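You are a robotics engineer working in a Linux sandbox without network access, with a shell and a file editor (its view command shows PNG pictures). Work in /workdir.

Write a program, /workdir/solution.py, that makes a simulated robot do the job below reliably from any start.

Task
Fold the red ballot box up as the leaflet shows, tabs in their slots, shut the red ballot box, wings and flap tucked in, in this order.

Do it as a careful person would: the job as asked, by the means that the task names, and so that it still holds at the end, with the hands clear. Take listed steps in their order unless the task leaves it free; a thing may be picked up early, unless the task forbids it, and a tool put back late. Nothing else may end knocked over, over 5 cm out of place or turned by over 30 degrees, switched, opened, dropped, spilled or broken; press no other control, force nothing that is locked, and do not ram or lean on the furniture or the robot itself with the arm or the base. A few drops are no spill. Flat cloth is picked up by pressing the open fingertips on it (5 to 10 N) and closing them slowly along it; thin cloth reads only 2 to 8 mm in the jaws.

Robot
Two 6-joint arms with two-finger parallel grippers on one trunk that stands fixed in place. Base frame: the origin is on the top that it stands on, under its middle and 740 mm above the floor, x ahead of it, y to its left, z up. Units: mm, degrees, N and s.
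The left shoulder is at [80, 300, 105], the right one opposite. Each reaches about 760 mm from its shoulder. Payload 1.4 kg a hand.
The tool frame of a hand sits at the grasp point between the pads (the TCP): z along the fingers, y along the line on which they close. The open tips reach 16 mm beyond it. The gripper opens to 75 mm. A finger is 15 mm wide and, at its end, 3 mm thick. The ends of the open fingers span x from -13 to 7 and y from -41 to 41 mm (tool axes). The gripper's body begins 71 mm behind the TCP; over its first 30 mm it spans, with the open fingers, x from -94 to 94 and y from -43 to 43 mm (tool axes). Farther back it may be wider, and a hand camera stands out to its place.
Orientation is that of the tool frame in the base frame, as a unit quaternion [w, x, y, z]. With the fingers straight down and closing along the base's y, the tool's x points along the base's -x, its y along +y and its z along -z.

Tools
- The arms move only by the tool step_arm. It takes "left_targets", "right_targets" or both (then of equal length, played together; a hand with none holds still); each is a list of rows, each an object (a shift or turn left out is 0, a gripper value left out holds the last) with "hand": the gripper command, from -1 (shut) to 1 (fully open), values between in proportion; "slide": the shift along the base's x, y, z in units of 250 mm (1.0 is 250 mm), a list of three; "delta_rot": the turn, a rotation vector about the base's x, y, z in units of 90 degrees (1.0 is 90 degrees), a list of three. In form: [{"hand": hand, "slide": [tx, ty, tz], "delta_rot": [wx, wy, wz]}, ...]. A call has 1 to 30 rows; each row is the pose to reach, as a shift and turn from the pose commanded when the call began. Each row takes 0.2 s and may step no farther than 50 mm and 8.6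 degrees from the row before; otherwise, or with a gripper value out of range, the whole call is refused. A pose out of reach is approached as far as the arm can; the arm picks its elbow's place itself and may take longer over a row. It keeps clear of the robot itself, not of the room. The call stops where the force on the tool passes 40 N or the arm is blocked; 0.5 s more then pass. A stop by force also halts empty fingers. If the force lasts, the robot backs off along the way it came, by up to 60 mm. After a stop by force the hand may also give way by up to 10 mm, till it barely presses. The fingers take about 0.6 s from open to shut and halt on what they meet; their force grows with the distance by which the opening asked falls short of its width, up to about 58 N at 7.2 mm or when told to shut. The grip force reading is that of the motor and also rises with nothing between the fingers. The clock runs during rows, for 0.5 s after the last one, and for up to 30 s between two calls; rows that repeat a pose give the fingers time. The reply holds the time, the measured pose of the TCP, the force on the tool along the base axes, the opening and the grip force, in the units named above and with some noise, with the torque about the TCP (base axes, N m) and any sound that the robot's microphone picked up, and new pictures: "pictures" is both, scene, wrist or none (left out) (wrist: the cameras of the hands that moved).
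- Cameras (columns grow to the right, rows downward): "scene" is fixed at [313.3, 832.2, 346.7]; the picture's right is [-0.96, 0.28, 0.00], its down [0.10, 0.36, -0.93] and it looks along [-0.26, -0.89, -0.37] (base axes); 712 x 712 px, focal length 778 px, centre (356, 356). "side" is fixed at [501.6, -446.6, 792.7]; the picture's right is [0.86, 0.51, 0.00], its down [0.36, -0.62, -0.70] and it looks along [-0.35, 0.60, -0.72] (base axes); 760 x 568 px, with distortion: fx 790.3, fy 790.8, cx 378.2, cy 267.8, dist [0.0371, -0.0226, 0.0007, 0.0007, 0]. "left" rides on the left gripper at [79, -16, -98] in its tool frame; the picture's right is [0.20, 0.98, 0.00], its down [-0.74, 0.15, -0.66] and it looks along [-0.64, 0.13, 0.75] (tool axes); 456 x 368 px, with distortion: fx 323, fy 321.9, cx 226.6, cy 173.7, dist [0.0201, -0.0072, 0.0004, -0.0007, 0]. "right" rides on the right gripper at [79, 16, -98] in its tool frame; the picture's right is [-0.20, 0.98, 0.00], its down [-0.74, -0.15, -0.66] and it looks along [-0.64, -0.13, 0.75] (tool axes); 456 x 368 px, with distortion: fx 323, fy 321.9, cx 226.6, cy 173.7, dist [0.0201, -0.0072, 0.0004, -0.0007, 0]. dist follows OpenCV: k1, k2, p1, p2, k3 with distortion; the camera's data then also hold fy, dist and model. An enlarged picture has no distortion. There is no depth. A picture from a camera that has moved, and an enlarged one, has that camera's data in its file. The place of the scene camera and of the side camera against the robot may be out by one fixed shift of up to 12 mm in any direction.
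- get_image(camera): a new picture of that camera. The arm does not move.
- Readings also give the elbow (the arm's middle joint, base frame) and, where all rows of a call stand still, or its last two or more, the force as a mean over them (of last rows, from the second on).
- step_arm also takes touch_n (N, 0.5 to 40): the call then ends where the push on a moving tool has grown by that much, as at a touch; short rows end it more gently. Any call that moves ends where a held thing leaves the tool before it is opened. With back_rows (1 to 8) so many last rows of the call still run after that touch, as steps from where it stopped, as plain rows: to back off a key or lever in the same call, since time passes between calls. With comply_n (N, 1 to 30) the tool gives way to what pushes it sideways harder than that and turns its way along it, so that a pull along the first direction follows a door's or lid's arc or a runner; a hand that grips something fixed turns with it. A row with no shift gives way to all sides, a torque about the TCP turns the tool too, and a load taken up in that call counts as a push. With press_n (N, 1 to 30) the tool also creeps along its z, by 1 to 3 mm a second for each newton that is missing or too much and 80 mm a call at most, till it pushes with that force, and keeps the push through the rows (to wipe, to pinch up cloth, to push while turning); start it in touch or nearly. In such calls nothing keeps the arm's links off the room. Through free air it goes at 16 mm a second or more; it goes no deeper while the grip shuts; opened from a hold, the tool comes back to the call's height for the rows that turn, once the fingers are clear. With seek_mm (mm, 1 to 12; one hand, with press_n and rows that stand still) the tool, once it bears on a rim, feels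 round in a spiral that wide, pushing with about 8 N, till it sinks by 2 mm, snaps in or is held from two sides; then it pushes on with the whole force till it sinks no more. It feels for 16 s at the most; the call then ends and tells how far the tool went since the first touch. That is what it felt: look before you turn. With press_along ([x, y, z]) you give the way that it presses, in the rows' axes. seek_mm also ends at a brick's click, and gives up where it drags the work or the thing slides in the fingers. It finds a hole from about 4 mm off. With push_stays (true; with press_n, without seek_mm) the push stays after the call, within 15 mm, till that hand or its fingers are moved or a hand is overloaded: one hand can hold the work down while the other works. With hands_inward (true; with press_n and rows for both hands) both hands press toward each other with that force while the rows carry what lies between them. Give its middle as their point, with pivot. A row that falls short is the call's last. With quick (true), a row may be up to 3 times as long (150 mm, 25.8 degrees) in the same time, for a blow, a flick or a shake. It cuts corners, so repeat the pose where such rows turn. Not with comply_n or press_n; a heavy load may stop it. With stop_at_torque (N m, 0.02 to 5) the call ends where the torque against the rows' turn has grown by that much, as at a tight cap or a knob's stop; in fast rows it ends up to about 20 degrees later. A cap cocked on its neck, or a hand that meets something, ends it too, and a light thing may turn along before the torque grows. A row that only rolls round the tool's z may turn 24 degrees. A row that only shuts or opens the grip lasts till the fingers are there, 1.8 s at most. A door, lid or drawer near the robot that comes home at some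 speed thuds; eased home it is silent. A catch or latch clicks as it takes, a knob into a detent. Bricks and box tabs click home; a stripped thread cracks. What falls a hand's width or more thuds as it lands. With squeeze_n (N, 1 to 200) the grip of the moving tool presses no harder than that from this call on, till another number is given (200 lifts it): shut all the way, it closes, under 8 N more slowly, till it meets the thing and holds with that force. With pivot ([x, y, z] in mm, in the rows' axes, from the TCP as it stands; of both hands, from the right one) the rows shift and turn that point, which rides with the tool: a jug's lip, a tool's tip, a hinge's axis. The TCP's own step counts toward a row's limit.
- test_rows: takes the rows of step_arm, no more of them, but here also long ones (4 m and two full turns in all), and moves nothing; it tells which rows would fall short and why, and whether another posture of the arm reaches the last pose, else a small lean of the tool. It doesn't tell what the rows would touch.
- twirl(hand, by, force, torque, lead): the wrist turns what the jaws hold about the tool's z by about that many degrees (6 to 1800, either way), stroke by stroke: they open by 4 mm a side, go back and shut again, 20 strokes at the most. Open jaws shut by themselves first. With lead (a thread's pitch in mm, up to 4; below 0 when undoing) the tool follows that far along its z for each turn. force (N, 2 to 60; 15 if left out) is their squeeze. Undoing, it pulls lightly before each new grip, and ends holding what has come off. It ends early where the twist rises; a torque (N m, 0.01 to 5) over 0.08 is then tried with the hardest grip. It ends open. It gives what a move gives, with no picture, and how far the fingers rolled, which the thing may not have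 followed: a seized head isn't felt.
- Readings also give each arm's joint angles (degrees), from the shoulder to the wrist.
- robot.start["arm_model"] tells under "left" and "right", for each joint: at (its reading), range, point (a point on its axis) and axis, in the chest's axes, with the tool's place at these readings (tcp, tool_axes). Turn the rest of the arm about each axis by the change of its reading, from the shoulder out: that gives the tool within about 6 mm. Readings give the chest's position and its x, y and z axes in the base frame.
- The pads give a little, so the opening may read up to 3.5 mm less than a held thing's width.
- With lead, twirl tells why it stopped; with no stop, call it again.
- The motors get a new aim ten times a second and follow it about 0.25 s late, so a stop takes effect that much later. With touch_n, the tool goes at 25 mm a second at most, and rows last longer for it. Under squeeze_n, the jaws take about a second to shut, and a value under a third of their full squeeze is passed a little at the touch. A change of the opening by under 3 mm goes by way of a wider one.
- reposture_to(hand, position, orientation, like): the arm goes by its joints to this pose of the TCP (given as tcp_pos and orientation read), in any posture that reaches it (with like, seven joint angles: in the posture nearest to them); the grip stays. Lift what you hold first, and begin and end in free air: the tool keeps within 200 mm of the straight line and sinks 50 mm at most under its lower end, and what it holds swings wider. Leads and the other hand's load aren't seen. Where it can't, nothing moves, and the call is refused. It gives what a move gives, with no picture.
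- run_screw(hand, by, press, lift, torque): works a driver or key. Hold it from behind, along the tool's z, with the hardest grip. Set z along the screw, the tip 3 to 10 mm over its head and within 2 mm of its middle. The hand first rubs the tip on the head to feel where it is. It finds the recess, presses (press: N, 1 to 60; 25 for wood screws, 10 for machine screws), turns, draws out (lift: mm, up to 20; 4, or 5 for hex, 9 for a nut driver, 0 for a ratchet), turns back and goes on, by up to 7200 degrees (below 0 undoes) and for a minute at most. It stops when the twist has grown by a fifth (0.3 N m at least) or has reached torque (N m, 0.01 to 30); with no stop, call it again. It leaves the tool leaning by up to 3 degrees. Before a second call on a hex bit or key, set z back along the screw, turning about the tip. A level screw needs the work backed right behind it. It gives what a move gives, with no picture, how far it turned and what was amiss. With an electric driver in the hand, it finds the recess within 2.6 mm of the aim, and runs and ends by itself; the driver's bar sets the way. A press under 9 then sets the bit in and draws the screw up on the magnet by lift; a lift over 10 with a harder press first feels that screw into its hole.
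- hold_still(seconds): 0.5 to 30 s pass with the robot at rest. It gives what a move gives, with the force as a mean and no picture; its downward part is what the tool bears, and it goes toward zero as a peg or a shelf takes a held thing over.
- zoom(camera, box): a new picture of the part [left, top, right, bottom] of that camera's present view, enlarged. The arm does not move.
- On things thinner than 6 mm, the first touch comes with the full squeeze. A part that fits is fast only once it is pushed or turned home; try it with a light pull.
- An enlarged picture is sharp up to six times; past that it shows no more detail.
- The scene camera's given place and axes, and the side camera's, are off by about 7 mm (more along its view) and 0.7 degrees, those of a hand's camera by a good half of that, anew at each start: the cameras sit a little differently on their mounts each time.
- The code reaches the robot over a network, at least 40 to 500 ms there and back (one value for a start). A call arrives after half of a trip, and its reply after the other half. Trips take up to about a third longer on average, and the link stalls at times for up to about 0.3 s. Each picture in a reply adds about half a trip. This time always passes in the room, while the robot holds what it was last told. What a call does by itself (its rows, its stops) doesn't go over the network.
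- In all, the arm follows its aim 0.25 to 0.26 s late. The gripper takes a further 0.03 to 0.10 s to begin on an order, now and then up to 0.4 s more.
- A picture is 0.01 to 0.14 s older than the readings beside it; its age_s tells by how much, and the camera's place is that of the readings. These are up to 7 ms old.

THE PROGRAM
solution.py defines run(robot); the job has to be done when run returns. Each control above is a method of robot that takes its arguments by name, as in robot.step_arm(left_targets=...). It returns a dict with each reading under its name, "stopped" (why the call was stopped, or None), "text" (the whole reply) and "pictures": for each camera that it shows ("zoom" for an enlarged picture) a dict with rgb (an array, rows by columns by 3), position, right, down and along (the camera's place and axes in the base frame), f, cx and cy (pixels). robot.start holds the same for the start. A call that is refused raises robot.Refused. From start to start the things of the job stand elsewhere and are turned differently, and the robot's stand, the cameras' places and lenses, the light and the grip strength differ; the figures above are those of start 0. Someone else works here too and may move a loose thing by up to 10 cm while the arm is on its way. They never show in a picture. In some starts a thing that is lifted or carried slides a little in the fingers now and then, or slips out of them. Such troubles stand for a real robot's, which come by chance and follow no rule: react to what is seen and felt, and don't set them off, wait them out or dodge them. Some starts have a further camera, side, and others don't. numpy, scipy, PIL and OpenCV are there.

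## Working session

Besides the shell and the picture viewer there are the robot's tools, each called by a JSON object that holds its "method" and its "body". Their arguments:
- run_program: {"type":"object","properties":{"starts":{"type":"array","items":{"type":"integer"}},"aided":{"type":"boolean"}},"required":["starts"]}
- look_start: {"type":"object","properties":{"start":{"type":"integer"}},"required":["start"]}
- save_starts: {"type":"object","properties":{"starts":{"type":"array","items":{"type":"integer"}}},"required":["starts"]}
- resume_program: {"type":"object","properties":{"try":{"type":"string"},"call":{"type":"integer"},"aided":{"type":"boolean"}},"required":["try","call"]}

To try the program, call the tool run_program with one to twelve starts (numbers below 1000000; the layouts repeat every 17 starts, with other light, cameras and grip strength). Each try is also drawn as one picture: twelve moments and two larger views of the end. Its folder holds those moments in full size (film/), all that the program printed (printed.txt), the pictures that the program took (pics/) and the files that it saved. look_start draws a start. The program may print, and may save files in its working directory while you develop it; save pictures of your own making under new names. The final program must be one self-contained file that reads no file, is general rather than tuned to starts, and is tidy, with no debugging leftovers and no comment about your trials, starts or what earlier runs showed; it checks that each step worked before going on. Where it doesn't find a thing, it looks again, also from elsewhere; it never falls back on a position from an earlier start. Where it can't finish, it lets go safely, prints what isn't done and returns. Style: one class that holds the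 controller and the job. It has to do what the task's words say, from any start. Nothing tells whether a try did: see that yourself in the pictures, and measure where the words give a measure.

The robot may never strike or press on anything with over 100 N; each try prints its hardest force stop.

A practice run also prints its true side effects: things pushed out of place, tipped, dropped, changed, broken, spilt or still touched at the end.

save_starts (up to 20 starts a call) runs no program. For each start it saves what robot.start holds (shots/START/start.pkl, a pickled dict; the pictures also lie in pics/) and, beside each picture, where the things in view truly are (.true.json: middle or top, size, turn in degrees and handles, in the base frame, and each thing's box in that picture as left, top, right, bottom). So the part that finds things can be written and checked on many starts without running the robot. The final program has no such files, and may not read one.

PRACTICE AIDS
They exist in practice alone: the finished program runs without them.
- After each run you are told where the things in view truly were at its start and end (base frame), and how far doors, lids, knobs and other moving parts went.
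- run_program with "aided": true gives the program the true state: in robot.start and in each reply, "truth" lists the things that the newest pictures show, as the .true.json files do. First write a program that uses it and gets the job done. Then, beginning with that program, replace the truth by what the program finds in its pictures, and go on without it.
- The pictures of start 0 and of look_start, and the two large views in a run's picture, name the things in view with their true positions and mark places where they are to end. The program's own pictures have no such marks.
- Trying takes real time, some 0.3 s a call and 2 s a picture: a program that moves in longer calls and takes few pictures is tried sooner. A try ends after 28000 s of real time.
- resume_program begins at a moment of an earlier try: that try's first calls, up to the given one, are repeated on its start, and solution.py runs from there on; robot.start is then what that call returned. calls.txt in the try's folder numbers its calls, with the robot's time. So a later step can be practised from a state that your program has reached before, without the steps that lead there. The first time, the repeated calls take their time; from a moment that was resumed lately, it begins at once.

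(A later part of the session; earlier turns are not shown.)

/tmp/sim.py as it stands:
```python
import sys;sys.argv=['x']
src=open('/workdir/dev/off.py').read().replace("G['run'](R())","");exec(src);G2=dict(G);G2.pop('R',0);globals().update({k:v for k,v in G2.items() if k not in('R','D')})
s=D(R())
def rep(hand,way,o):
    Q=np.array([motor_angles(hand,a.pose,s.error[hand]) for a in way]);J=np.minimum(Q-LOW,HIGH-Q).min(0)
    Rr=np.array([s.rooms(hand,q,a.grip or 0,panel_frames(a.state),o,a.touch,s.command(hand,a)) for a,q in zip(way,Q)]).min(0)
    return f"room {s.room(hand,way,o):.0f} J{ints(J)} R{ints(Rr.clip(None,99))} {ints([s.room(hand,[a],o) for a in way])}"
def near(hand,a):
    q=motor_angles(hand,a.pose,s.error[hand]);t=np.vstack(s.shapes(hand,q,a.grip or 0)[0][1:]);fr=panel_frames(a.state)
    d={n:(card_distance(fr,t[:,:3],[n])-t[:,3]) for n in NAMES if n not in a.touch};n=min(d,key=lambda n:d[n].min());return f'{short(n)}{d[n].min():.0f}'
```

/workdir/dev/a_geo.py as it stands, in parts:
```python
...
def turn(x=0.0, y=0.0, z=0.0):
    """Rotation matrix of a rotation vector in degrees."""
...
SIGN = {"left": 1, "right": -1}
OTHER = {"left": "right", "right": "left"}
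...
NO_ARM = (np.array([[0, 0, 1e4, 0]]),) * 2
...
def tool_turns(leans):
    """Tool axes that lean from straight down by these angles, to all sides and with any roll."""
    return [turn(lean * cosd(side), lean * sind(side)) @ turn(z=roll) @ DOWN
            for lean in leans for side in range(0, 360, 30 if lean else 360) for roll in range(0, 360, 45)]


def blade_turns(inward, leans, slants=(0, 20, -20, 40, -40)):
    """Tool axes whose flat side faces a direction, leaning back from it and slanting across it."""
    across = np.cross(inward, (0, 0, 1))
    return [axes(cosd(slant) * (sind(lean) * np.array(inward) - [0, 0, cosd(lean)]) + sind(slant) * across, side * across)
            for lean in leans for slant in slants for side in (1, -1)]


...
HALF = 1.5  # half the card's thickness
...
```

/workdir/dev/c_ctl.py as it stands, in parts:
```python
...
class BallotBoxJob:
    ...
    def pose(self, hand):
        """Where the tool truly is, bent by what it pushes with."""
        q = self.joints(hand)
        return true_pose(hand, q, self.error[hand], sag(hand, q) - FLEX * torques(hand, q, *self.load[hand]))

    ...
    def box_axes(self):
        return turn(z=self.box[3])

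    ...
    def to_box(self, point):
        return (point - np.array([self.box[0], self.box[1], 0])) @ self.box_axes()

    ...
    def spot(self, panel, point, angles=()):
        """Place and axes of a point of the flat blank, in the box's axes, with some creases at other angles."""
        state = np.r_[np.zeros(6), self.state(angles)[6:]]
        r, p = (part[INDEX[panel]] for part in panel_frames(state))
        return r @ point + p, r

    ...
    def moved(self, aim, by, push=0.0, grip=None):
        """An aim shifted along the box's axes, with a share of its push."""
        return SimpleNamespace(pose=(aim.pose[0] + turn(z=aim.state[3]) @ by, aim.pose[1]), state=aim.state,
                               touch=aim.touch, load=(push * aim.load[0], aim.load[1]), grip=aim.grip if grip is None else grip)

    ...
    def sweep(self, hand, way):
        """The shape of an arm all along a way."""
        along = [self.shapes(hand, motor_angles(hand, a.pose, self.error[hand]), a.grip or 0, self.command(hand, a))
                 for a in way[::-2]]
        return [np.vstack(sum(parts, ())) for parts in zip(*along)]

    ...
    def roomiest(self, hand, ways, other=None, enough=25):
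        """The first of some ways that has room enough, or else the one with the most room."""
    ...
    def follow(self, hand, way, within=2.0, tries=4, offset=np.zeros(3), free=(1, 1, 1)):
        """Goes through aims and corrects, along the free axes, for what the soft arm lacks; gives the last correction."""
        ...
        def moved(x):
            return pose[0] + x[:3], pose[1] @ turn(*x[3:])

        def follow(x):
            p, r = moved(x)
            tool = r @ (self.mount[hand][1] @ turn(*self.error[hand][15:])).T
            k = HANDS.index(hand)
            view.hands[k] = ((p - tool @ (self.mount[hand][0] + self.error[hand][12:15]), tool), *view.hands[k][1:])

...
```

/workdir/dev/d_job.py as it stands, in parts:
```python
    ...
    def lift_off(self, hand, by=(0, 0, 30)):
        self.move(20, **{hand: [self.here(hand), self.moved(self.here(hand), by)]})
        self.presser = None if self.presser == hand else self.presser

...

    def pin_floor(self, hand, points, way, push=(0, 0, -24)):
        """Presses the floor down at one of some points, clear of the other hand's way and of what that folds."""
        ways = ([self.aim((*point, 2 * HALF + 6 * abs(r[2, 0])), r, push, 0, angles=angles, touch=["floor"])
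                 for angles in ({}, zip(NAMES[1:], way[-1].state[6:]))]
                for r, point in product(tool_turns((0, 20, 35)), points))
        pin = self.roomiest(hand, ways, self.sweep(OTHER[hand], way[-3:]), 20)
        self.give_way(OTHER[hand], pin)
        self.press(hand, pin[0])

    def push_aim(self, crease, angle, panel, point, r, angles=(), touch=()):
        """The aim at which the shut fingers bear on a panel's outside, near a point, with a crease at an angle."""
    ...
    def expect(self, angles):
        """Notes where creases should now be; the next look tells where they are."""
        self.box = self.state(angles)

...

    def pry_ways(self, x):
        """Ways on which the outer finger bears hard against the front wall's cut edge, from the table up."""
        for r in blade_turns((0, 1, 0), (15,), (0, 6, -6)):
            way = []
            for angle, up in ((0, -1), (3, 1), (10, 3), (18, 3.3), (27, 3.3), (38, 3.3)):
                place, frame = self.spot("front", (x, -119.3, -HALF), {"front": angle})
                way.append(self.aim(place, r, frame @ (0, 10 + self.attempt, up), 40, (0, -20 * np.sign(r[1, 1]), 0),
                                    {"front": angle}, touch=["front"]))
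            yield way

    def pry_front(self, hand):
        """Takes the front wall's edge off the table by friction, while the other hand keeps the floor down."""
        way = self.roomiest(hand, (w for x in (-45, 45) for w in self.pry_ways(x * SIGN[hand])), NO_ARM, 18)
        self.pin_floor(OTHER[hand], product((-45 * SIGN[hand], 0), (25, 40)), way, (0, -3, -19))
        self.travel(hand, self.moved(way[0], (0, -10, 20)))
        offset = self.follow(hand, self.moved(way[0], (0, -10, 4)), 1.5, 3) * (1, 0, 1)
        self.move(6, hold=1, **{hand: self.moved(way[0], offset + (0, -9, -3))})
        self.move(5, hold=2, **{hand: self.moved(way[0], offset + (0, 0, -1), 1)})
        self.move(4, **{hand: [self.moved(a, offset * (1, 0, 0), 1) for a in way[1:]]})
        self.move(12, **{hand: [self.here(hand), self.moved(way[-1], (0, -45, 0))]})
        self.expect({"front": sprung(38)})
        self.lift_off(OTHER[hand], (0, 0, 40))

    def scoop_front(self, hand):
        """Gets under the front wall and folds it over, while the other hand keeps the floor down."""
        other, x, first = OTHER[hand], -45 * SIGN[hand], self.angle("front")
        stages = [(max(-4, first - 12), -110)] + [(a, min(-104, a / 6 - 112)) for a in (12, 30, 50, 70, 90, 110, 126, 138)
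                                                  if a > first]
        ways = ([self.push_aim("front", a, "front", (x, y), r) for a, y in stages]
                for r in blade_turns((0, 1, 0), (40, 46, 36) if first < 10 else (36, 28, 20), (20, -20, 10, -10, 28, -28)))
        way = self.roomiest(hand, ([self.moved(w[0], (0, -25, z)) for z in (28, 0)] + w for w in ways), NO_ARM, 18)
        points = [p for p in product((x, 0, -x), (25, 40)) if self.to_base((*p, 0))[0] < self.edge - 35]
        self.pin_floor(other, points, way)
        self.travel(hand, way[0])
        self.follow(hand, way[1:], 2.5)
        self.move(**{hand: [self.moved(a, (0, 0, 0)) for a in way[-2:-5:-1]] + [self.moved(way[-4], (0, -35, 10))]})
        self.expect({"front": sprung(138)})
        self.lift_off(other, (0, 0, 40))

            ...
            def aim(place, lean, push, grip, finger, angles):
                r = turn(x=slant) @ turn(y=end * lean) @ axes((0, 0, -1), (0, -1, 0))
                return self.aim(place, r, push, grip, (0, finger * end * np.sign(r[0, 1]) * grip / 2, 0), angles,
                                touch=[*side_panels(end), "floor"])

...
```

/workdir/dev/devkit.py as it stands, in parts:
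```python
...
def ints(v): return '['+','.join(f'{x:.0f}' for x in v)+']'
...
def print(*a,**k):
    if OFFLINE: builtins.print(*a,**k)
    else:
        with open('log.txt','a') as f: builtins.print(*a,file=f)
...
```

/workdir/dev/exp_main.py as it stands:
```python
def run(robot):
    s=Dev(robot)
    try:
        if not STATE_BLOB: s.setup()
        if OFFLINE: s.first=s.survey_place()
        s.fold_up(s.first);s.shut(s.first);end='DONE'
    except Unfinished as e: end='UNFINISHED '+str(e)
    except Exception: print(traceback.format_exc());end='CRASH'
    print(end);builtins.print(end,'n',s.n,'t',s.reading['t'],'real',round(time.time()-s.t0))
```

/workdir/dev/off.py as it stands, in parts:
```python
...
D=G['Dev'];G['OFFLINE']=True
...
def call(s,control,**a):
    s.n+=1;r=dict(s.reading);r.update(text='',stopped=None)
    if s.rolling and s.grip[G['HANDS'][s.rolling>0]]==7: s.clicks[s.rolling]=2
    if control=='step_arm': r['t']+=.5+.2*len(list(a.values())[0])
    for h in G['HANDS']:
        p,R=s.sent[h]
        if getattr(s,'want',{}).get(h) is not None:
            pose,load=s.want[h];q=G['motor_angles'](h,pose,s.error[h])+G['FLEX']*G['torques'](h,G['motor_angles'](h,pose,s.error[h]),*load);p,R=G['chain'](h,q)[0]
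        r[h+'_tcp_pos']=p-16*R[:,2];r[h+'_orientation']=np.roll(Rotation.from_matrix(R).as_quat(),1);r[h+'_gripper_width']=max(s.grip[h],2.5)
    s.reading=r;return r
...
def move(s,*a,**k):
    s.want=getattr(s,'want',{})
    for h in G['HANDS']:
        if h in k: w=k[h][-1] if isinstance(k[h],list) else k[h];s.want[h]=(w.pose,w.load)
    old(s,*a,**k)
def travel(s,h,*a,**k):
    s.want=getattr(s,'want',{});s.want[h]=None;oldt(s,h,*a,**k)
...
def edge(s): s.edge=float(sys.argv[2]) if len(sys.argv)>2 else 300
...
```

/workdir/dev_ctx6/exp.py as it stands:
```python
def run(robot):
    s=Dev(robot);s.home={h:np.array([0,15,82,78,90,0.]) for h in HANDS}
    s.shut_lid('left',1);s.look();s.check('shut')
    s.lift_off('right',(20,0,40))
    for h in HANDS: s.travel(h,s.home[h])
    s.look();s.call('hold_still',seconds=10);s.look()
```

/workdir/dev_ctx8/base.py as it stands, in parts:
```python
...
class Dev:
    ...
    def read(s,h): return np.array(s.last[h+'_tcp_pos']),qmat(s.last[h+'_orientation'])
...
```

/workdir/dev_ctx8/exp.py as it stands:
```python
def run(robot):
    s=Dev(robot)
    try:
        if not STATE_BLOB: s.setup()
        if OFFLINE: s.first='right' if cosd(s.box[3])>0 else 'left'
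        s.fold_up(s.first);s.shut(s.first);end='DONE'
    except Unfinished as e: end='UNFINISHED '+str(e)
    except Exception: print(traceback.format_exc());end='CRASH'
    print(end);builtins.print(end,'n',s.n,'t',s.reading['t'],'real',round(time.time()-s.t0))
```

```bash
cd /workdir && python3 - <<'E'
p='dev/d_job.py';t=open(p).read()
old=t[t.index('    def pry_ways'):t.index('    def scoop_front')]
new='''    def pry_ways(self, x):
        """Ways on which the outer finger bears flat against the front wall's cut edge and turns with it, from the table up."""
        for r in blade_turns((0, 1, 0), (8,), (0, 6, -6)):
            way = []
            for angle, up in ((0, -1), (22, 3), (42, 3.3)):
                place, frame = self.spot("front", (x, -119.3, -HALF), {"front": angle})
                way.append(self.aim(place, turn(x=-0.7 * angle) @ r, frame @ (0, 11, up), 30, (0, -15 * np.sign(r[1, 1]), 0),
                                    {"front": angle}, touch=["front"]))
            yield way

    def pry_front(self, hand):
        """Flicks the front wall off the table by friction, while the other hand keeps the floor down."""
        x = -45 * SIGN[hand]
        way = self.roomiest(hand, self.pry_ways(x), NO_ARM, 18)
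        self.pin_floor(OTHER[hand], [(x, 12)], way, (0, -3, -19), 38)
        self.travel(hand, self.moved(way[0], (0, -12, 20)))
        offset = self.follow(hand, self.moved(way[0], (0, -12, 4)), 1.5, 3) * (1, 0, 1)
        self.move(6, hold=1, **{hand: self.moved(way[0], offset + (0, -11, -3))})
        self.move(8, hold=1, **{hand: self.moved(way[0], offset + (0, 0, -1), 1)})
        self.move(45, **{hand: [self.moved(a, offset * (1, 0, 0), 1) for a in way[1:]]})
        self.move(**{hand: [self.moved(way[-1], (0, y, 0)) for y in (-10, -55)]})
        self.expect({"front": 18})
        self.lift_off(OTHER[hand], (0, 0, 40))

'''
t=t.replace(old,new)
t=t.replace('def pin_floor(self, hand, points, way, push=(0, 0, -24)):','def pin_floor(self, hand, points, way, push=(0, 0, -24), enough=20):')
t=t.replace("self.sweep(OTHER[hand], way[-3:]), 20)","self.sweep(OTHER[hand], way[-3:]), enough)")
t=t.replace("product(tool_turns((0, 20, 35)), points))","product(tool_turns((0, 20, 35, 45)), points))")
open(p,'w').write(t)
E
cp dev/exp_main.py dev/exp.py; ./mk 064_start21 104; sed -i 's/^if s.rolling/&/' dev/off.py; python3 dev/off.py 2>&1 | cut -c1-150 | head -14
```

```text
/workdir/runs/064_start21/ck_104.pkl call 104
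STEP the front wall is not raised ['front'] t 214.5 real 0
STEP the front wall's edge could not be lifted ['front'] t 214.5 real 0
 plan left [79,109,52,20,21,17,255] z [35,-61,-71] x [-75,-64,18] q [51,17,145,3,80,88] 0.6s
 plan right [97,7,47,9543,12,18,187] z [-17,58,-80] x [-98,-10,14] q [20,4,129,40,56,28] 0.3s
STEP the back wall is not raised ['back', 'front', 'lid', 'back ear+', 'back ear-'] t 305.99999999999994 real 4
STEP a side wall is not raised ['outer-', 'front ear-', 'back ear-'] t 374.8000000000002 real 7
STEP the front ear is not folded in ['front ear-', 'back ear-'] t 374.8000000000002 real 7
 plan left [77,46,56,42,41,10,118] z [64,-0,-77] x [-77,0,-64] q [48,-12,141,26,54,-46] 0.1s
STEP the back ear is not folded in ['back ear-', 'front ear-'] t 458.90000000000015 real 11
 plan left [7,75,119,39,8,10,163] z [49,41,-77] x [87,-19,45] q [37,-8,153,-4,72,116] 0.6s
STEP the tabs are not in their slots ['outer-', 'top-', 'inner-'] t 514.5000000000001 real 15
 plan left [103,20,73,11,48,16,181] z [-0,28,-96] x [-0,-96,-28] q [55,-1,125,40,96,43] 0.2s
STEP a side wall is not raised ['outer+', 'front ear+', 'back ear+'] t 553.8000000000001 real 16
STEP the front ear is not folded in ['front ear+', 'back ear+'] t 553.8000000000001 real 16
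```

{"method": "resume_program", "body": {"try": "064_start21", "call": 104, "aided": true}}

```text
start 21: the program ran to its end; ended at 419 s after 70 calls; force stops 2, the hardest at 56 N; side effects: none; picture: runs/072_start21/film.png
truly, at the start (base frame, mm): red ballot box middle [127.0, 11.0, 2.0], turned -83.0 degrees; red ballot box left lid wing middle [287.0, 142.0, 2.0], turned to 0.0 degrees (shut 90.0, open 0.0); red ballot box left back ear middle [198.0, 141.0, 2.0], turned to 0.0 degrees (shut 90.0, open 0.0); loudspeaker middle [463.0, -500.0, 76.0], turned -90.0 degrees; red ballot box left inner wall middle [103.0, 209.0, 2.0], turned to 0.0 degrees (shut 90.0, open 0.0); red ballot box right lid wing middle [314.0, -77.0, 2.0], turned to 0.0 degrees (shut 90.0, open 0.0); red ballot box left wall top middle [107.0, 175.0, 2.0], turned to 0.0 degrees (shut 90.0, open 0.0); ballot box leaflet middle [511.0, 115.0, 133.0], turned -77.0 degrees; red ballot box left outer wall middle [111.0, 140.0, 2.0], turned to -0.0 degrees (shut 90.0, open 0.0); red ballot box right back ear middle [227.0, -97.0, 2.0], turned to -0.0 degrees (shut 90.0, open 0.0); red ballot box lid middle [301.0, 32.0, 2.0], turned to -0.0 degrees (shut 90.0, open 0.0); red ballot box tuck flap middle [382.0, 42.0, 2.0], turned to -0.0 degrees (shut 90.0, open 0.0); red ballot box right inner wall middle [151.0, -186.0, 2.0], turned to 0.0 degrees (shut 90.0, open 0.0); red ballot box right wall top middle [147.0, -152.0, 2.0], turned to 0.0 degrees (shut 90.0, open 0.0); red ballot box back wall middle [214.0, 22.0, 2.0], turned to -0.0 degrees (shut 90.0, open 0.0); red ballot box right outer wall middle [143.0, -118.0, 2.0], turned to -0.0 degrees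 (shut 90.0, open 0.0)
truly, at the end (base frame, mm): red ballot box middle [198.0, -78.0, 2.0], turned -13.0 degrees; red ballot box front wall middle [180.0, -163.0, 9.0], turned to 14.2 degrees (shut 90.0, open 0.0); red ballot box left front ear middle [63.0, -136.0, 9.0], turned to 0.4 degrees (shut 90.0, open 0.0); red ballot box right front ear middle [297.0, -188.0, 9.0], turned to 0.3 degrees (shut 90.0, open 0.0); red ballot box left lid wing middle [129.0, 116.0, 2.0], turned to 0.1 degrees (shut 90.0, open 0.0); red ballot box lid middle [236.0, 93.0, 2.0], turned to -0.0 degrees (shut 90.0, open 0.0); red ballot box left outer wall middle [71.0, -50.0, 2.0], turned to 0.0 degrees (shut 90.0, open 0.0); red ballot box left back ear middle [100.0, 32.0, 2.0], turned to 0.2 degrees (shut 90.0, open 0.0); red ballot box right outer wall middle [325.0, -106.0, 2.0], turned to 0.0 degrees (shut 90.0, open 0.0); red ballot box back wall middle [217.0, 8.0, 2.0], turned to 0.0 degrees (shut 90.0, open 0.0); red ballot box tuck flap middle [254.0, 173.0, 2.0], turned to 0.2 degrees (shut 90.0, open 0.0); red ballot box left wall top middle [37.0, -43.0, 2.0], turned to -0.0 degrees (shut 90.0, open 0.0); red ballot box right wall top middle [359.0, -114.0, 2.0], turned to 0.6 degrees (shut 90.0, open 0.0); red ballot box left inner wall middle [4.0, -35.0, 2.0], turned to 0.0 degrees (shut 90.0, open 0.0); red ballot box right back ear middle [334.0, -20.0, 2.0], turned to 0.3 degrees (shut 90.0, open 0.0); red ballot box right inner wall middle [393.0, -121.0, 2.0], turned to -0.0 degrees (shut 90.0, open 0.0)
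truly, parts that move: red ballot box left lid wing turns from 90 (shut) to 0 (open) degrees: 0 at the start, 0 to 0.1 on the way, 0.1 at the end; red ballot box left back ear turns from 90 (shut) to 0 (open) degrees: 0 at the start, 0 to 0.2 on the way, 0.2 at the end; red ballot box left inner wall turns from 90 (shut) to 0 (open) degrees: 0 at the start, 0 to 0 on the way, 0 at the end; red ballot box right lid wing turns from 90 (shut) to 0 (open) degrees: 0 at the start, 0 to 0.4 on the way, 0.4 at the end; red ballot box left wall top turns from 90 (shut) to 0 (open) degrees: 0 at the start, 0 to 0 on the way, -0 at the end; red ballot box left outer wall turns from 90 (shut) to 0 (open) degrees: -0 at the start, -0 to 0.1 on the way, 0 at the end; red ballot box right back ear turns from 90 (shut) to 0 (open) degrees: -0 at the start, -0 to 0.3 on the way, 0.3 at the end; red ballot box lid turns from 90 (shut) to 0 (open) degrees: -0 at the start, -0 to -0 on the way, -0 at the end
UNFINISHED the front wall is not raised n 174 t 417.1 real 203
```

```bash
cd /workdir && grep -v '^ lack' runs/072*/log.txt | cut -c1-170
```

```text
STEP the front wall is not raised ['front'] t 214.5 real 0
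STEP the front wall's edge could not be lifted ['front'] t 214.5 real 0
 plan left [79,109,52,20,21,17,255] z [35,-61,-71] x [-75,-64,18] q [51,17,145,3,80,88] 0.8s
look#123  [199,-78,2] -13/0 F=14
 see x1 ag0.92 least0.56 23s 
Trouble: the right hand has no room to work.
look#131  [199,-78,2] -13/0 
 see x1 ag0.93 least0.56 18s 
STEP the front wall is not raised ['front'] t 300.3 real 95
 plan right [99,7,40,9543,0,10,188] z [-17,58,-80] x [-98,-10,14] q [19,4,129,41,56,27] 0.2s
TEXT 138 ['stopped in row 3 (right hand): the force on the tool passed its limit at 46 N (the readings are from after the stop); the commanded pose is now the measured on
Trouble: stopped in row 3 (right hand): the force on the tool passed its limit at 46 N (the readings are from after the stop); the commanded pose is now the measured one.
look#152  [199,-78,2] -12/0 
 see x1 ag0.93 least0.56 17s 
STEP the front wall is not raised ['front'] t 357.7 real 153
 plan right [99,7,40,9543,0,10,188] z [-17,58,-80] x [-98,-10,14] q [19,4,129,41,56,27] 0.4s
TEXT 160 ['stopped in row 2 (right hand): the force on the tool passed its limit at 56 N (the readings are from after the stop); the commanded pose is now the measured on
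Trouble: stopped in row 2 (right hand): the force on the tool passed its limit at 56 N (the readings are from after the stop); the commanded pose is now the measured one.
look#174  [198,-78,2] -13/0 
 see x1 ag0.93 least0.56 15s 
UNFINISHED the front wall is not raised
```

```bash
cd /workdir && python3 - <<'E'
p='dev/d_job.py';t=open(p).read()
old=t[t.index('    def scoop_front'):t.index('        points = [p for p in product((x, 0, -x)')]
new='''    def over_table(self, aim):
        """An aim drawn back along the fingers till their tips are no lower than the table, unless they are beyond its edge."""
        (x, _, z), along = aim.pose[0], aim.pose[1][:, 2] @ self.box_axes()
        return aim if x > self.edge - 30 else self.moved(aim, along / along[2] * max(0, 4 - z), 1)

    def scoop_front(self, hand):
        """Gets under the front wall and folds it over, while the other hand keeps the floor down."""
        other, x, first = OTHER[hand], -45 * SIGN[hand], self.angle("front")
        stages = [(max(-4, first - 12), -110)] + [(a, min(-104, a / 6 - 112)) for a in (12, 30, 50, 70, 90, 110, 126, 138)
                                                  if a > first]
        ways = ([self.over_table(self.push_aim("front", a, "front", (x, y), r)) for a, y in stages]
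                for r in blade_turns((0, 1, 0), (40, 46, 36) if first < 10 else (36, 30), (20, -20, 10, -10, 28, -28)))
        way = self.roomiest(hand, ([self.moved(w[0], (0, -25, z)) for z in (28, 0)] + w for w in ways), NO_ARM, 18)
'''
t=t.replace(old,new)
open(p,'w').write(t)
E
./mk 072_start21 131; cat > /tmp/e13.py <<'E'
exec(open('/tmp/sim.py').read())
print(s.box[:8])
class Stop(Exception): pass
o=D.roomiest
def rm(s,h,w,*a,**k):
    w=o(s,h,w,*a,**k);print(rep(h,w,NO_ARM),[ints(s.to_box(a.pose[0])) for a in w]);return w
D.roomiest=rm
s.attempt=0;s.scoop_front('right')
E
python3 /tmp/e13.py
```

```text
/workdir/runs/072_start21/ck_131.pkl call 131
[196.9 -75.6   0.  347.3   0.    0.   13.8   0.2]
 plan right [41,25,91,9549,19,17,224] z [-34,55,-76] x [-94,-20,28] q [18,15,120,52,51,18] 0.3s
room 17 J[139,99,49,14,49,100] R[25,91,99,19,17,99] [25,19,19,17,17,17,18,23,27,30] ['[57,-156,32]', '[57,-156,4]', '[57,-131,4]', '[45,-109,12]', '[45,-95,31]', '[45,-77,45]', '[45,-61,49]', '[45,-44,48]', '[45,-32,42]', '[45,-24,36]']
room 26 J[107,98,70,34,86,17] R[99,55,99,43,26,99] [35,26] ['[-45,25,3]', '[-45,25,3]']
```

```bash
cd /workdir && sed -i 's/^                                                  if a > first\]/                                                  if a > first - 8]/' dev/d_job.py && ./mk 072_start21 131 && python3 /tmp/e13.py
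```

```text
/workdir/runs/072_start21/ck_131.pkl call 131
[196.9 -75.6   0.  347.3   0.    0.   13.8   0.2]
 plan right [41,25,91,9549,19,17,224] z [-34,55,-76] x [-94,-20,28] q [18,15,120,52,51,18] 0.2s
room 17 J[139,99,49,14,49,100] R[25,91,99,19,17,99] [25,19,19,19,17,17,17,18,23,27,30] ['[57,-156,32]', '[57,-156,4]', '[57,-131,4]', '[52,-126,4]', '[45,-109,12]', '[45,-95,31]', '[45,-77,45]', '[45,-61,49]', '[45,-44,48]', '[45,-32,42]', '[45,-24,36]']
room 26 J[107,98,70,34,86,17] R[99,55,99,43,26,99] [35,26] ['[-45,25,3]', '[-45,25,3]']
```

{"method": "resume_program", "body": {"try": "072_start21", "call": 131, "aided": true}}

```text
start 21: the program ran to its end; ended at 1921 s after 640 calls; force stops 1, the hardest at 40 N; side effects: none; picture: runs/073_start21/film.png
truly, at the start (base frame, mm): red ballot box middle [127.0, 11.0, 2.0], turned -83.0 degrees; red ballot box left lid wing middle [287.0, 142.0, 2.0], turned to 0.0 degrees (shut 90.0, open 0.0); red ballot box left back ear middle [198.0, 141.0, 2.0], turned to 0.0 degrees (shut 90.0, open 0.0); loudspeaker middle [463.0, -500.0, 76.0], turned -90.0 degrees; red ballot box left inner wall middle [103.0, 209.0, 2.0], turned to 0.0 degrees (shut 90.0, open 0.0); red ballot box right lid wing middle [314.0, -77.0, 2.0], turned to 0.0 degrees (shut 90.0, open 0.0); red ballot box left wall top middle [107.0, 175.0, 2.0], turned to 0.0 degrees (shut 90.0, open 0.0); ballot box leaflet middle [511.0, 115.0, 133.0], turned -77.0 degrees; red ballot box left outer wall middle [111.0, 140.0, 2.0], turned to -0.0 degrees (shut 90.0, open 0.0); red ballot box right back ear middle [227.0, -97.0, 2.0], turned to -0.0 degrees (shut 90.0, open 0.0); red ballot box lid middle [301.0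, 32.0, 2.0], turned to -0.0 degrees (shut 90.0, open 0.0); red ballot box tuck flap middle [382.0, 42.0, 2.0], turned to -0.0 degrees (shut 90.0, open 0.0); red ballot box right inner wall middle [151.0, -186.0, 2.0], turned to 0.0 degrees (shut 90.0, open 0.0); red ballot box right wall top middle [147.0, -152.0, 2.0], turned to 0.0 degrees (shut 90.0, open 0.0); red ballot box back wall middle [214.0, 22.0, 2.0], turned to -0.0 degrees (shut 90.0, open 0.0); red ballot box right outer wall middle [143.0, -118.0, 2.0], turned to -0.0 degrees (shut 90.0, open 0.0)
truly, at the end (base frame, mm): red ballot box middle [249.0, 8.0, 2.0], turned -91.0 degrees; red ballot box right wall top middle [246.0, -87.0, 64.0], turned to 93.4 degrees (shut 90.0, open 0.0); red ballot box left wall top middle [251.0, 104.0, 65.0], turned to 81.6 degrees (shut 90.0, open 0.0); red ballot box right outer wall middle [246.0, -90.0, 33.0], turned to 89.6 degrees (shut 90.0, open 0.0); red ballot box right lid wing middle [248.0, -79.0, 39.0], turned to 88.9 degrees (shut 90.0, open 0.0); red ballot box left outer wall middle [251.0, 107.0, 33.0], turned to 89.6 degrees (shut 90.0, open 0.0); red ballot box right inner wall middle [247.0, -83.0, 33.0], turned to 86.1 degrees (shut 90.0, open 0.0); red ballot box left lid wing middle [252.0, 96.0, 39.0], turned to 89.1 degrees (shut 90.0, open 0.0); red ballot box left inner wall middle [251.0, 100.0, 35.0], turned to 97.7 degrees (shut 90.0, open 0.0); red ballot box lid middle [249.0, 8.0, 62.0], turned to 91.4 degrees (shut 90.0, open 0.0); red ballot box back wall middle [305.0, 7.0, 33.0], turned to 90.8 degrees (shut 90.0, open 0.0); red ballot box tuck flap middle [195.0, 10.0, 32.0], turned to 88.2 degrees (shut 90.0, open 0.0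); red ballot box front wall middle [192.0, 10.0, 33.0], turned to 89.5 degrees (shut 90.0, open 0.0); ballot box leaflet middle [512.0, 116.0, 133.0], turned -78.0 degrees; white plug middle [335.0, -501.0, 7.0], turned -90.0 degrees; loudspeaker middle [463.0, -500.0, 76.0], turned -90.0 degrees
truly, parts that move: red ballot box left lid wing turns from 90 (shut) to 0 (open) degrees: 0 at the start, -7.5 to 167.3 on the way, 89.1 at the end; red ballot box left back ear turns from 90 (shut) to 0 (open) degrees: 0 at the start, -75.6 to 170.5 on the way, 89.5 at the end; red ballot box left inner wall turns from 90 (shut) to 0 (open) degrees: 0 at the start, 0 to 111.2 on the way, 97.7 at the end; red ballot box right lid wing turns from 90 (shut) to 0 (open) degrees: 0 at the start, -5.8 to 172 on the way, 88.9 at the end; red ballot box left wall top turns from 90 (shut) to 0 (open) degrees: 0 at the start, 0 to 97.7 on the way, 81.6 at the end; red ballot box left outer wall turns from 90 (shut) to 0 (open) degrees: -0 at the start, -0 to 90.5 on the way, 89.6 at the end; red ballot box right back ear turns from 90 (shut) to 0 (open) degrees: -0 at the start, -75.6 to 170.4 on the way, 90 at the end; red ballot box lid turns from 90 (shut) to 0 (open) degrees: -0 at the start, -47.2 to 91.6 on the way, 91.4 at the end
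DONE n 771 t 1918.8 real 2726
```

```bash
cd /workdir && grep -v '^ lack' runs/073*/log.txt | cut -c1-170
```

```text
STEP the front wall is not raised ['front'] t 300.3 real 0
 plan right [41,25,91,9549,19,17,224] z [-34,55,-76] x [-94,-20,28] q [18,15,120,52,51,18] 0.3s
TEXT 142 ['stopped in row 2 (left hand): the force on the tool passed its limit at 40 N (the readings are from after the stop); the commanded pose is now the measured one
Trouble: stopped in row 2 (left hand): the force on the tool passed its limit at 40 N (the readings are from after the stop); the commanded pose is now the measured one.
look#156  [202,-67,2] -8/0 F=16
 see x1 ag0.93 least0.56 19s 
STEP the front wall is not raised ['front'] t 360.0 real 55
look#185  [205,-60,2] -5/0 F=78
 see x1 ag0.93 least0.56 22s 
STEP the back wall is not raised ['back', 'front', 'lid', 'back ear+', 'back ear-'] t 428.4 real 123
look#196 R[-1,-60,24]f[-1,-0,4]g2 [205,-107,2] -6/0 
 see x1 ag0.98 least0.78 7s 
look#233  [198,-110,2] -6/0 F=62 B=90 L=-23 be+=-41 be-=-41
 see x1 ag0.89 least0.64 32s ERR be++5 be-+13
STEP a side wall is not raised ['outer-', 'front ear-', 'back ear-'] t 528.6 real 242
STEP the front ear is not folded in ['front ear-', 'back ear-'] t 528.6 real 242
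look#246 R[0,-57,26]f[0,0,5]g2 [234,-57,2] -62/0 
 see x1 ag0.80 least0.28 38s ERR be++5
look#263  [234,-57,2] -62/0 F=78 B=86 L=-23 be+=-41 be-=-41
 see x2 ag0.80 least0.36 79s 
look#277 R[44,-54,25]f[1,-1,2]g2 [210,-19,2] -104/0 
 see x1 ag0.92 least0.38 16s 
 plan left [77,47,57,42,41,10,119] z [64,-0,-77] x [-77,0,-64] q [48,-11,141,27,54,-47] 0.2s
look#292 R[44,-55,25]f[1,-0,3]g2 [212,-20,2] -105/0 B=84 L=-23 be+=-41 fe-=88 be-=-40
 see x1 ag0.92 least0.43 17s 
STEP the back ear is not folded in ['back ear-', 'front ear-'] t 730.9 real 526
Trouble: the left hand has no room to work.
look#302  [213,-22,2] -104/0 F=78 B=83 L=-23 be+=-41 fe-=88 be-=-40?
 see x1 ag0.90 least0.35 23s 
STEP the back ear is not folded in ['back ear-', 'front ear-'] t 767.7 real 575
look#312 R[45,-56,25]f[-1,-0,2]g2 [211,-22,2] -105/0 
 see x1 ag0.91 least0.44 6s 
 plan left [112,127,144,97,13,1,212] z [38,32,-87] x [64,-77,-0] q [24,-5,138,25,67,55] 0.7s
 plan left [10,82,127,39,26,11,173] z [49,41,-77] x [87,-19,45] q [36,-7,151,-4,71,115] 0.3s
look#337 R[44,-55,25]f[0,0,4]g2 [210,-22,2] -105/0 B=81 L=-23 be+=-40 fe-=88 be-=91 w-=-6
 see x1 ag0.91 least0.65 22s ERR w-+5
look#353 R[44,-55,25]f[1,-0,3]g2 [211,-24,2] -106/0 B=83 L=-23 be+=-40 fe-=88 be-=91 o-=41 w-=-6
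 see x1 ag0.92 least0.47 27s ERR w-+4
STEP the back wall is not upright ['back'] t 878.7 real 743
look#361 R[44,-55,25]f[1,-0,3]g2 [210,-24,2] -106/0 B=92 L=-13 be+=-40 fe-=88 be-=91 o-=40 w-=2
 see x1 ag0.90 least0.56 19s 
STEP the tabs are not in their slots ['outer-', 'top-', 'inner-'] t 904.9 real 793
 plan left [106,31,76,13,43,7,192] z [-0,28,-96] x [-0,-96,-28] q [55,0,124,40,96,41] 0.2s
TEXT 370 ['stopped in row 2 (left hand): the held thing left the tool; the commanded pose is now the measured one']
 plan left [8,96,119,40,104,21,218] z [17,-0,-98] x [98,0,17] q [38,1,126,65,91,115] 0.1s
TEXT 393 ['heard: click, click']
look#400 R[44,-56,25]f[0,0,4]g2 [213,-21,2] -106/0 B=90 L=-18 be+=-40 w-=7
 see x1 ag0.90 least0.29 39s ERR t++3
STEP a side wall is not raised ['outer+', 'front ear+', 'back ear+'] t 991.0 real 959
STEP the front ear is not folded in ['front ear+', 'back ear+'] t 991.0 real 959
look#412  [210,17,2] -76/0 
 see x1 ag0.82 least0.27 30s 
look#421 L[-43,-58,27]f[-0,0,3]g2 [210,16,2] -76/0 
 see x1 ag0.88 least0.43 6s 
 plan right [36,42,49,66,26,11,129] z [-64,0,-77] x [-77,0,64] q [30,-0,146,31,52,105] 0.1s
look#446 L[-43,-57,26]f[-1,-0,5]g2 [211,16,2] -76/0 B=90 L=-18 fe+=83 be+=-40 w-=7
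 see x3 ag0.86 least0.29 94s 
STEP the back ear is not folded in ['back ear+', 'front ear+'] t 1114.9 real 1184
 plan right [49,65,79,139,22,13,178] z [-66,56,-50] x [-64,-77,0] q [13,1,159,-18,47,54] 0.5s
 plan right [32,103,127,38,17,8,198] z [-49,41,-77] x [-87,-19,45] q [35,-2,147,3,73,108] 0.6s
look#470 L[-43,-58,27]f[-0,0,5]g2 [210,16,2] -76/0 B=90 L=-18 fe+=70 be+=93 w-=7
 see x1 ag0.88 least0.47 28s 
STEP the front ear is not folded in ['front ear+', 'back ear+'] t 1190.8 real 1342
 plan right [36,95,86,66,26,11,180] z [-64,0,-77] x [-77,-0,64] q [31,-0,146,31,52,106] 0.1s
look#489 L[-43,-57,27]f[-0,-0,5]g2 [210,16,2] -76/0 B=90 L=-18 fe+=90 be+=93 w-=7
 see x2 ag0.89 least0.40 70s 
look#505 L[-43,-57,26]f[-1,-0,4]g2 [211,16,2] -76/0 B=90 L=-18 fe+=90 be+=93 o+=45 w-=7
 see x1 ag0.90 least0.53 35s 
STEP the tabs are not in their slots ['outer+', 'top+', 'inner+'] t 1278.6 real 1561
TEXT 515 ['stopped in row 2 (right hand): the held thing left the tool; the commanded pose is now the measured one']
TEXT 521 ['heard: click, click']
look#533 L[-44,-57,26]f[-1,0,6]g2 [210,16,2] -76/0 
 see x1 ag0.85 least0.31 20s 
STEP a wing is not folded in ['wing+'] t 1337.9 real 1698
 plan right [27,153,146,69,33,15,260] z [-79,-13,-60] x [-62,16,77] q [22,13,116,62,38,98] 0.1s
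LIMIT 546 right [8,15,104,90,41,75]
look#551 L[-44,-56,26]f[-1,-2,6]g2 [199,12,2] -79/0 B=91 L=5 w+=8 w-=7
 see x1 ag0.82 least0.38 33s ERR L-4
STEP a wing is not folded in ['wing+'] t 1379.9 real 1808
 plan right [39,126,114,68,72,14,198] z [-79,9,-61] x [-62,-11,78] q [23,-5,139,32,42,103] 0.1s
look#568 L[-44,-56,27]f[-1,-1,6]g2 [201,13,2] -78/0 B=91 L=5 w+=89 w-=7
 see x1 ag0.85 least0.38 34s 
STEP a wing is not folded in ['wing-'] t 1420.8 real 1906
look#582  [209,-18,2] -104/0 B=91 L=4 w+=89 w-=7
 see x1 ag0.84 least0.29 26s 
look#595 R[1,-59,25]f[1,0,4]g2 [209,-16,3] -104/1 B=91 L=4 w+=89 w-=7
 see x1 ag0.85 least0.37 24s 
look#603  [208,-16,2] -104/0 
 see x1 ag0.82 least0.24 28s 
look#616 R[1,-58,24]f[-0,-0,3]g2 [208,-16,2] -104/1 B=91 L=4 w+=89 w-=7
 see x1 ag0.83 least0.33 29s 
look#624  [208,-16,2] -104/0 B=91 L=3 w+=89 w-=7
 see x1 ag0.82 least0.32 13s 
look#636 R[0,-58,24]f[-0,-0,4]g2 [208,-16,2] -104/1 B=91 L=3 w+=89 w-=7
 see x1 ag0.82 least0.32 23s 
look#644  [207,-16,2] -104/0 
 see x1 ag0.81 least0.26 25s 
look#656 R[44,-55,24]f[-1,-0,2]g2 [207,-18,2] -104/0 B=91 L=3 w+=89 w-=7
 see x1 ag0.89 least0.29 23s 
 plan left [33,121,129,62,29,14,198] z [79,10,-61] x [62,-13,78] q [23,-7,140,27,38,105] 0.1s
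look#673 R[44,-55,24]f[-1,0,3]g2 [206,-19,2] -105/0 B=91 L=4 w+=89 w-=88
 see x1 ag0.88 least0.35 28s 
STEP the flap is not folded ['flap'] t 1695.7 real 2321
look#685  [239,-1,2] -93/0 B=91 L=4 w+=88 w-=88
 see x1 ag0.84 least0.18 21s 
look#696 R[82,-0,65]f[-1,-2,20]g0 [239,-1,2] -93/0 B=91 L=4 fe+=90 be+=90 o+=90 t+=95 i+=86 w+=88 w-=88
 see x1 ag0.83 least0.19 15s 
look#702  [244,5,2] -90/0 B=91? L=2 fe+=90 be+=90 o+=90 t+=95 i+=85 w+=89 w-=88
 see x1 ag0.82 least0.19 25s 
look#711 R[90,-7,72]f[5,-3,25]g0 [244,5,2] -90/0 B=91 L=2 fe+=90 be+=90 o+=90 t+=94 i+=86 w+=89 w-=88
 see x1 ag0.81 least0.16 13s 
look#726 R[90,-7,72]f[4,-3,24]g0 [245,6,2] -91/0 B=85 L=-2 P=54 fe+=90 be+=90 o+=90 t+=94 i+=86 w+=89 w-=88
 see x1 ag0.86 least0.53 14s 
STEP the lid is not folded ['lid'] t 1827.5 real 2533
 plan left [43,115,94,65,106,11,221] z [57,41,-71] x [-82,29,-50] q [75,-12,133,18,101,-28] 0.1s
look#739 R[91,-6,72]f[4,-3,24]g0 [245,7,2] -90/0 B=91 L=46 P=54 fe+=90 be+=90 o+=90 t+=94 i+=86 w+=89 w-=88
 see x1 ag0.88 least0.33 17s 
STEP the lid is not shut ['lid', 'flap'] t 1854.9 real 2590
look#765 R[91,-6,72]f[4,-3,23]g0 [249,8,2] -91/0 B=91 L=92 P=88 fe+=90? be+=90? o+=90 t+=94 i+=86 w+=89 w-=89
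 see x1 ag0.83 least0.22 28s ERR P-5
look#771  [249,8,2] -91/0 B=91 L=91 P=88 fe+=90? be+=90? o+=90 t+=93 i+=86 w+=89 w-=89
 see x1 ag0.84 least0.21 22s ERR P-5
DONE
```

```bash
cd /workdir; wc -l dev/*.py; cat mk; cat dev/exp.py
```

```text
   413 dev/a_geo.py
   214 dev/b_vis.py
    85 dev/base.py
   594 dev/c_ctl.py
    26 dev/cal1.py
    33 dev/cal2.py
    32 dev/cal3.py
   650 dev/d_job.py
    49 dev/data.py
   129 dev/devkit.py
    32 dev/dry.py
     9 dev/exp.py
     9 dev/exp_full.py
     9 dev/exp_main.py
    15 dev/geo.py
    39 dev/kin.py
    17 dev/mont.py
    33 dev/off.py
    60 dev/old_drag.py
    19 dev/rect.py
  1938 dev/solution_062.py
     9 dev/t_find.py
   165 dev/vis.py
  4579 total
#!/usr/bin/env python3
"mk [checkpoint.pkl]: dev build of solution.py from dev/*.py + dev/exp.py"
import sys,base64,zlib,pickle,glob
import numpy
blob='None'
if len(sys.argv)>1:
    f=sorted(glob.glob(f'/workdir/runs/{sys.argv[1]}*/ck_{sys.argv[2]}.pkl'))[-1];b=open(f,'rb').read();blob=repr(base64.b64encode(zlib.compress(b)).decode());print(f,'call',pickle.loads(b)['n'])
src=''.join(open(f'/workdir/dev/{n}.py').read() for n in('a_geo','b_vis','c_ctl','d_job','devkit','exp'))
open('/workdir/solution.py','w').write(src+'\nSTATE_BLOB='+blob+'\n');compile(src,'solution.py','exec')
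def run(robot):
    s=Dev(robot)
    try:
        if not STATE_BLOB: s.setup()
        if OFFLINE: s.first=s.survey_place()
        s.fold_up(s.first);s.shut(s.first);end='DONE'
    except Unfinished as e: end='UNFINISHED '+str(e)
    except Exception: print(traceback.format_exc());end='CRASH'
    print(end);builtins.print(end,'n',s.n,'t',s.reading['t'],'real',round(time.time()-s.t0))
```

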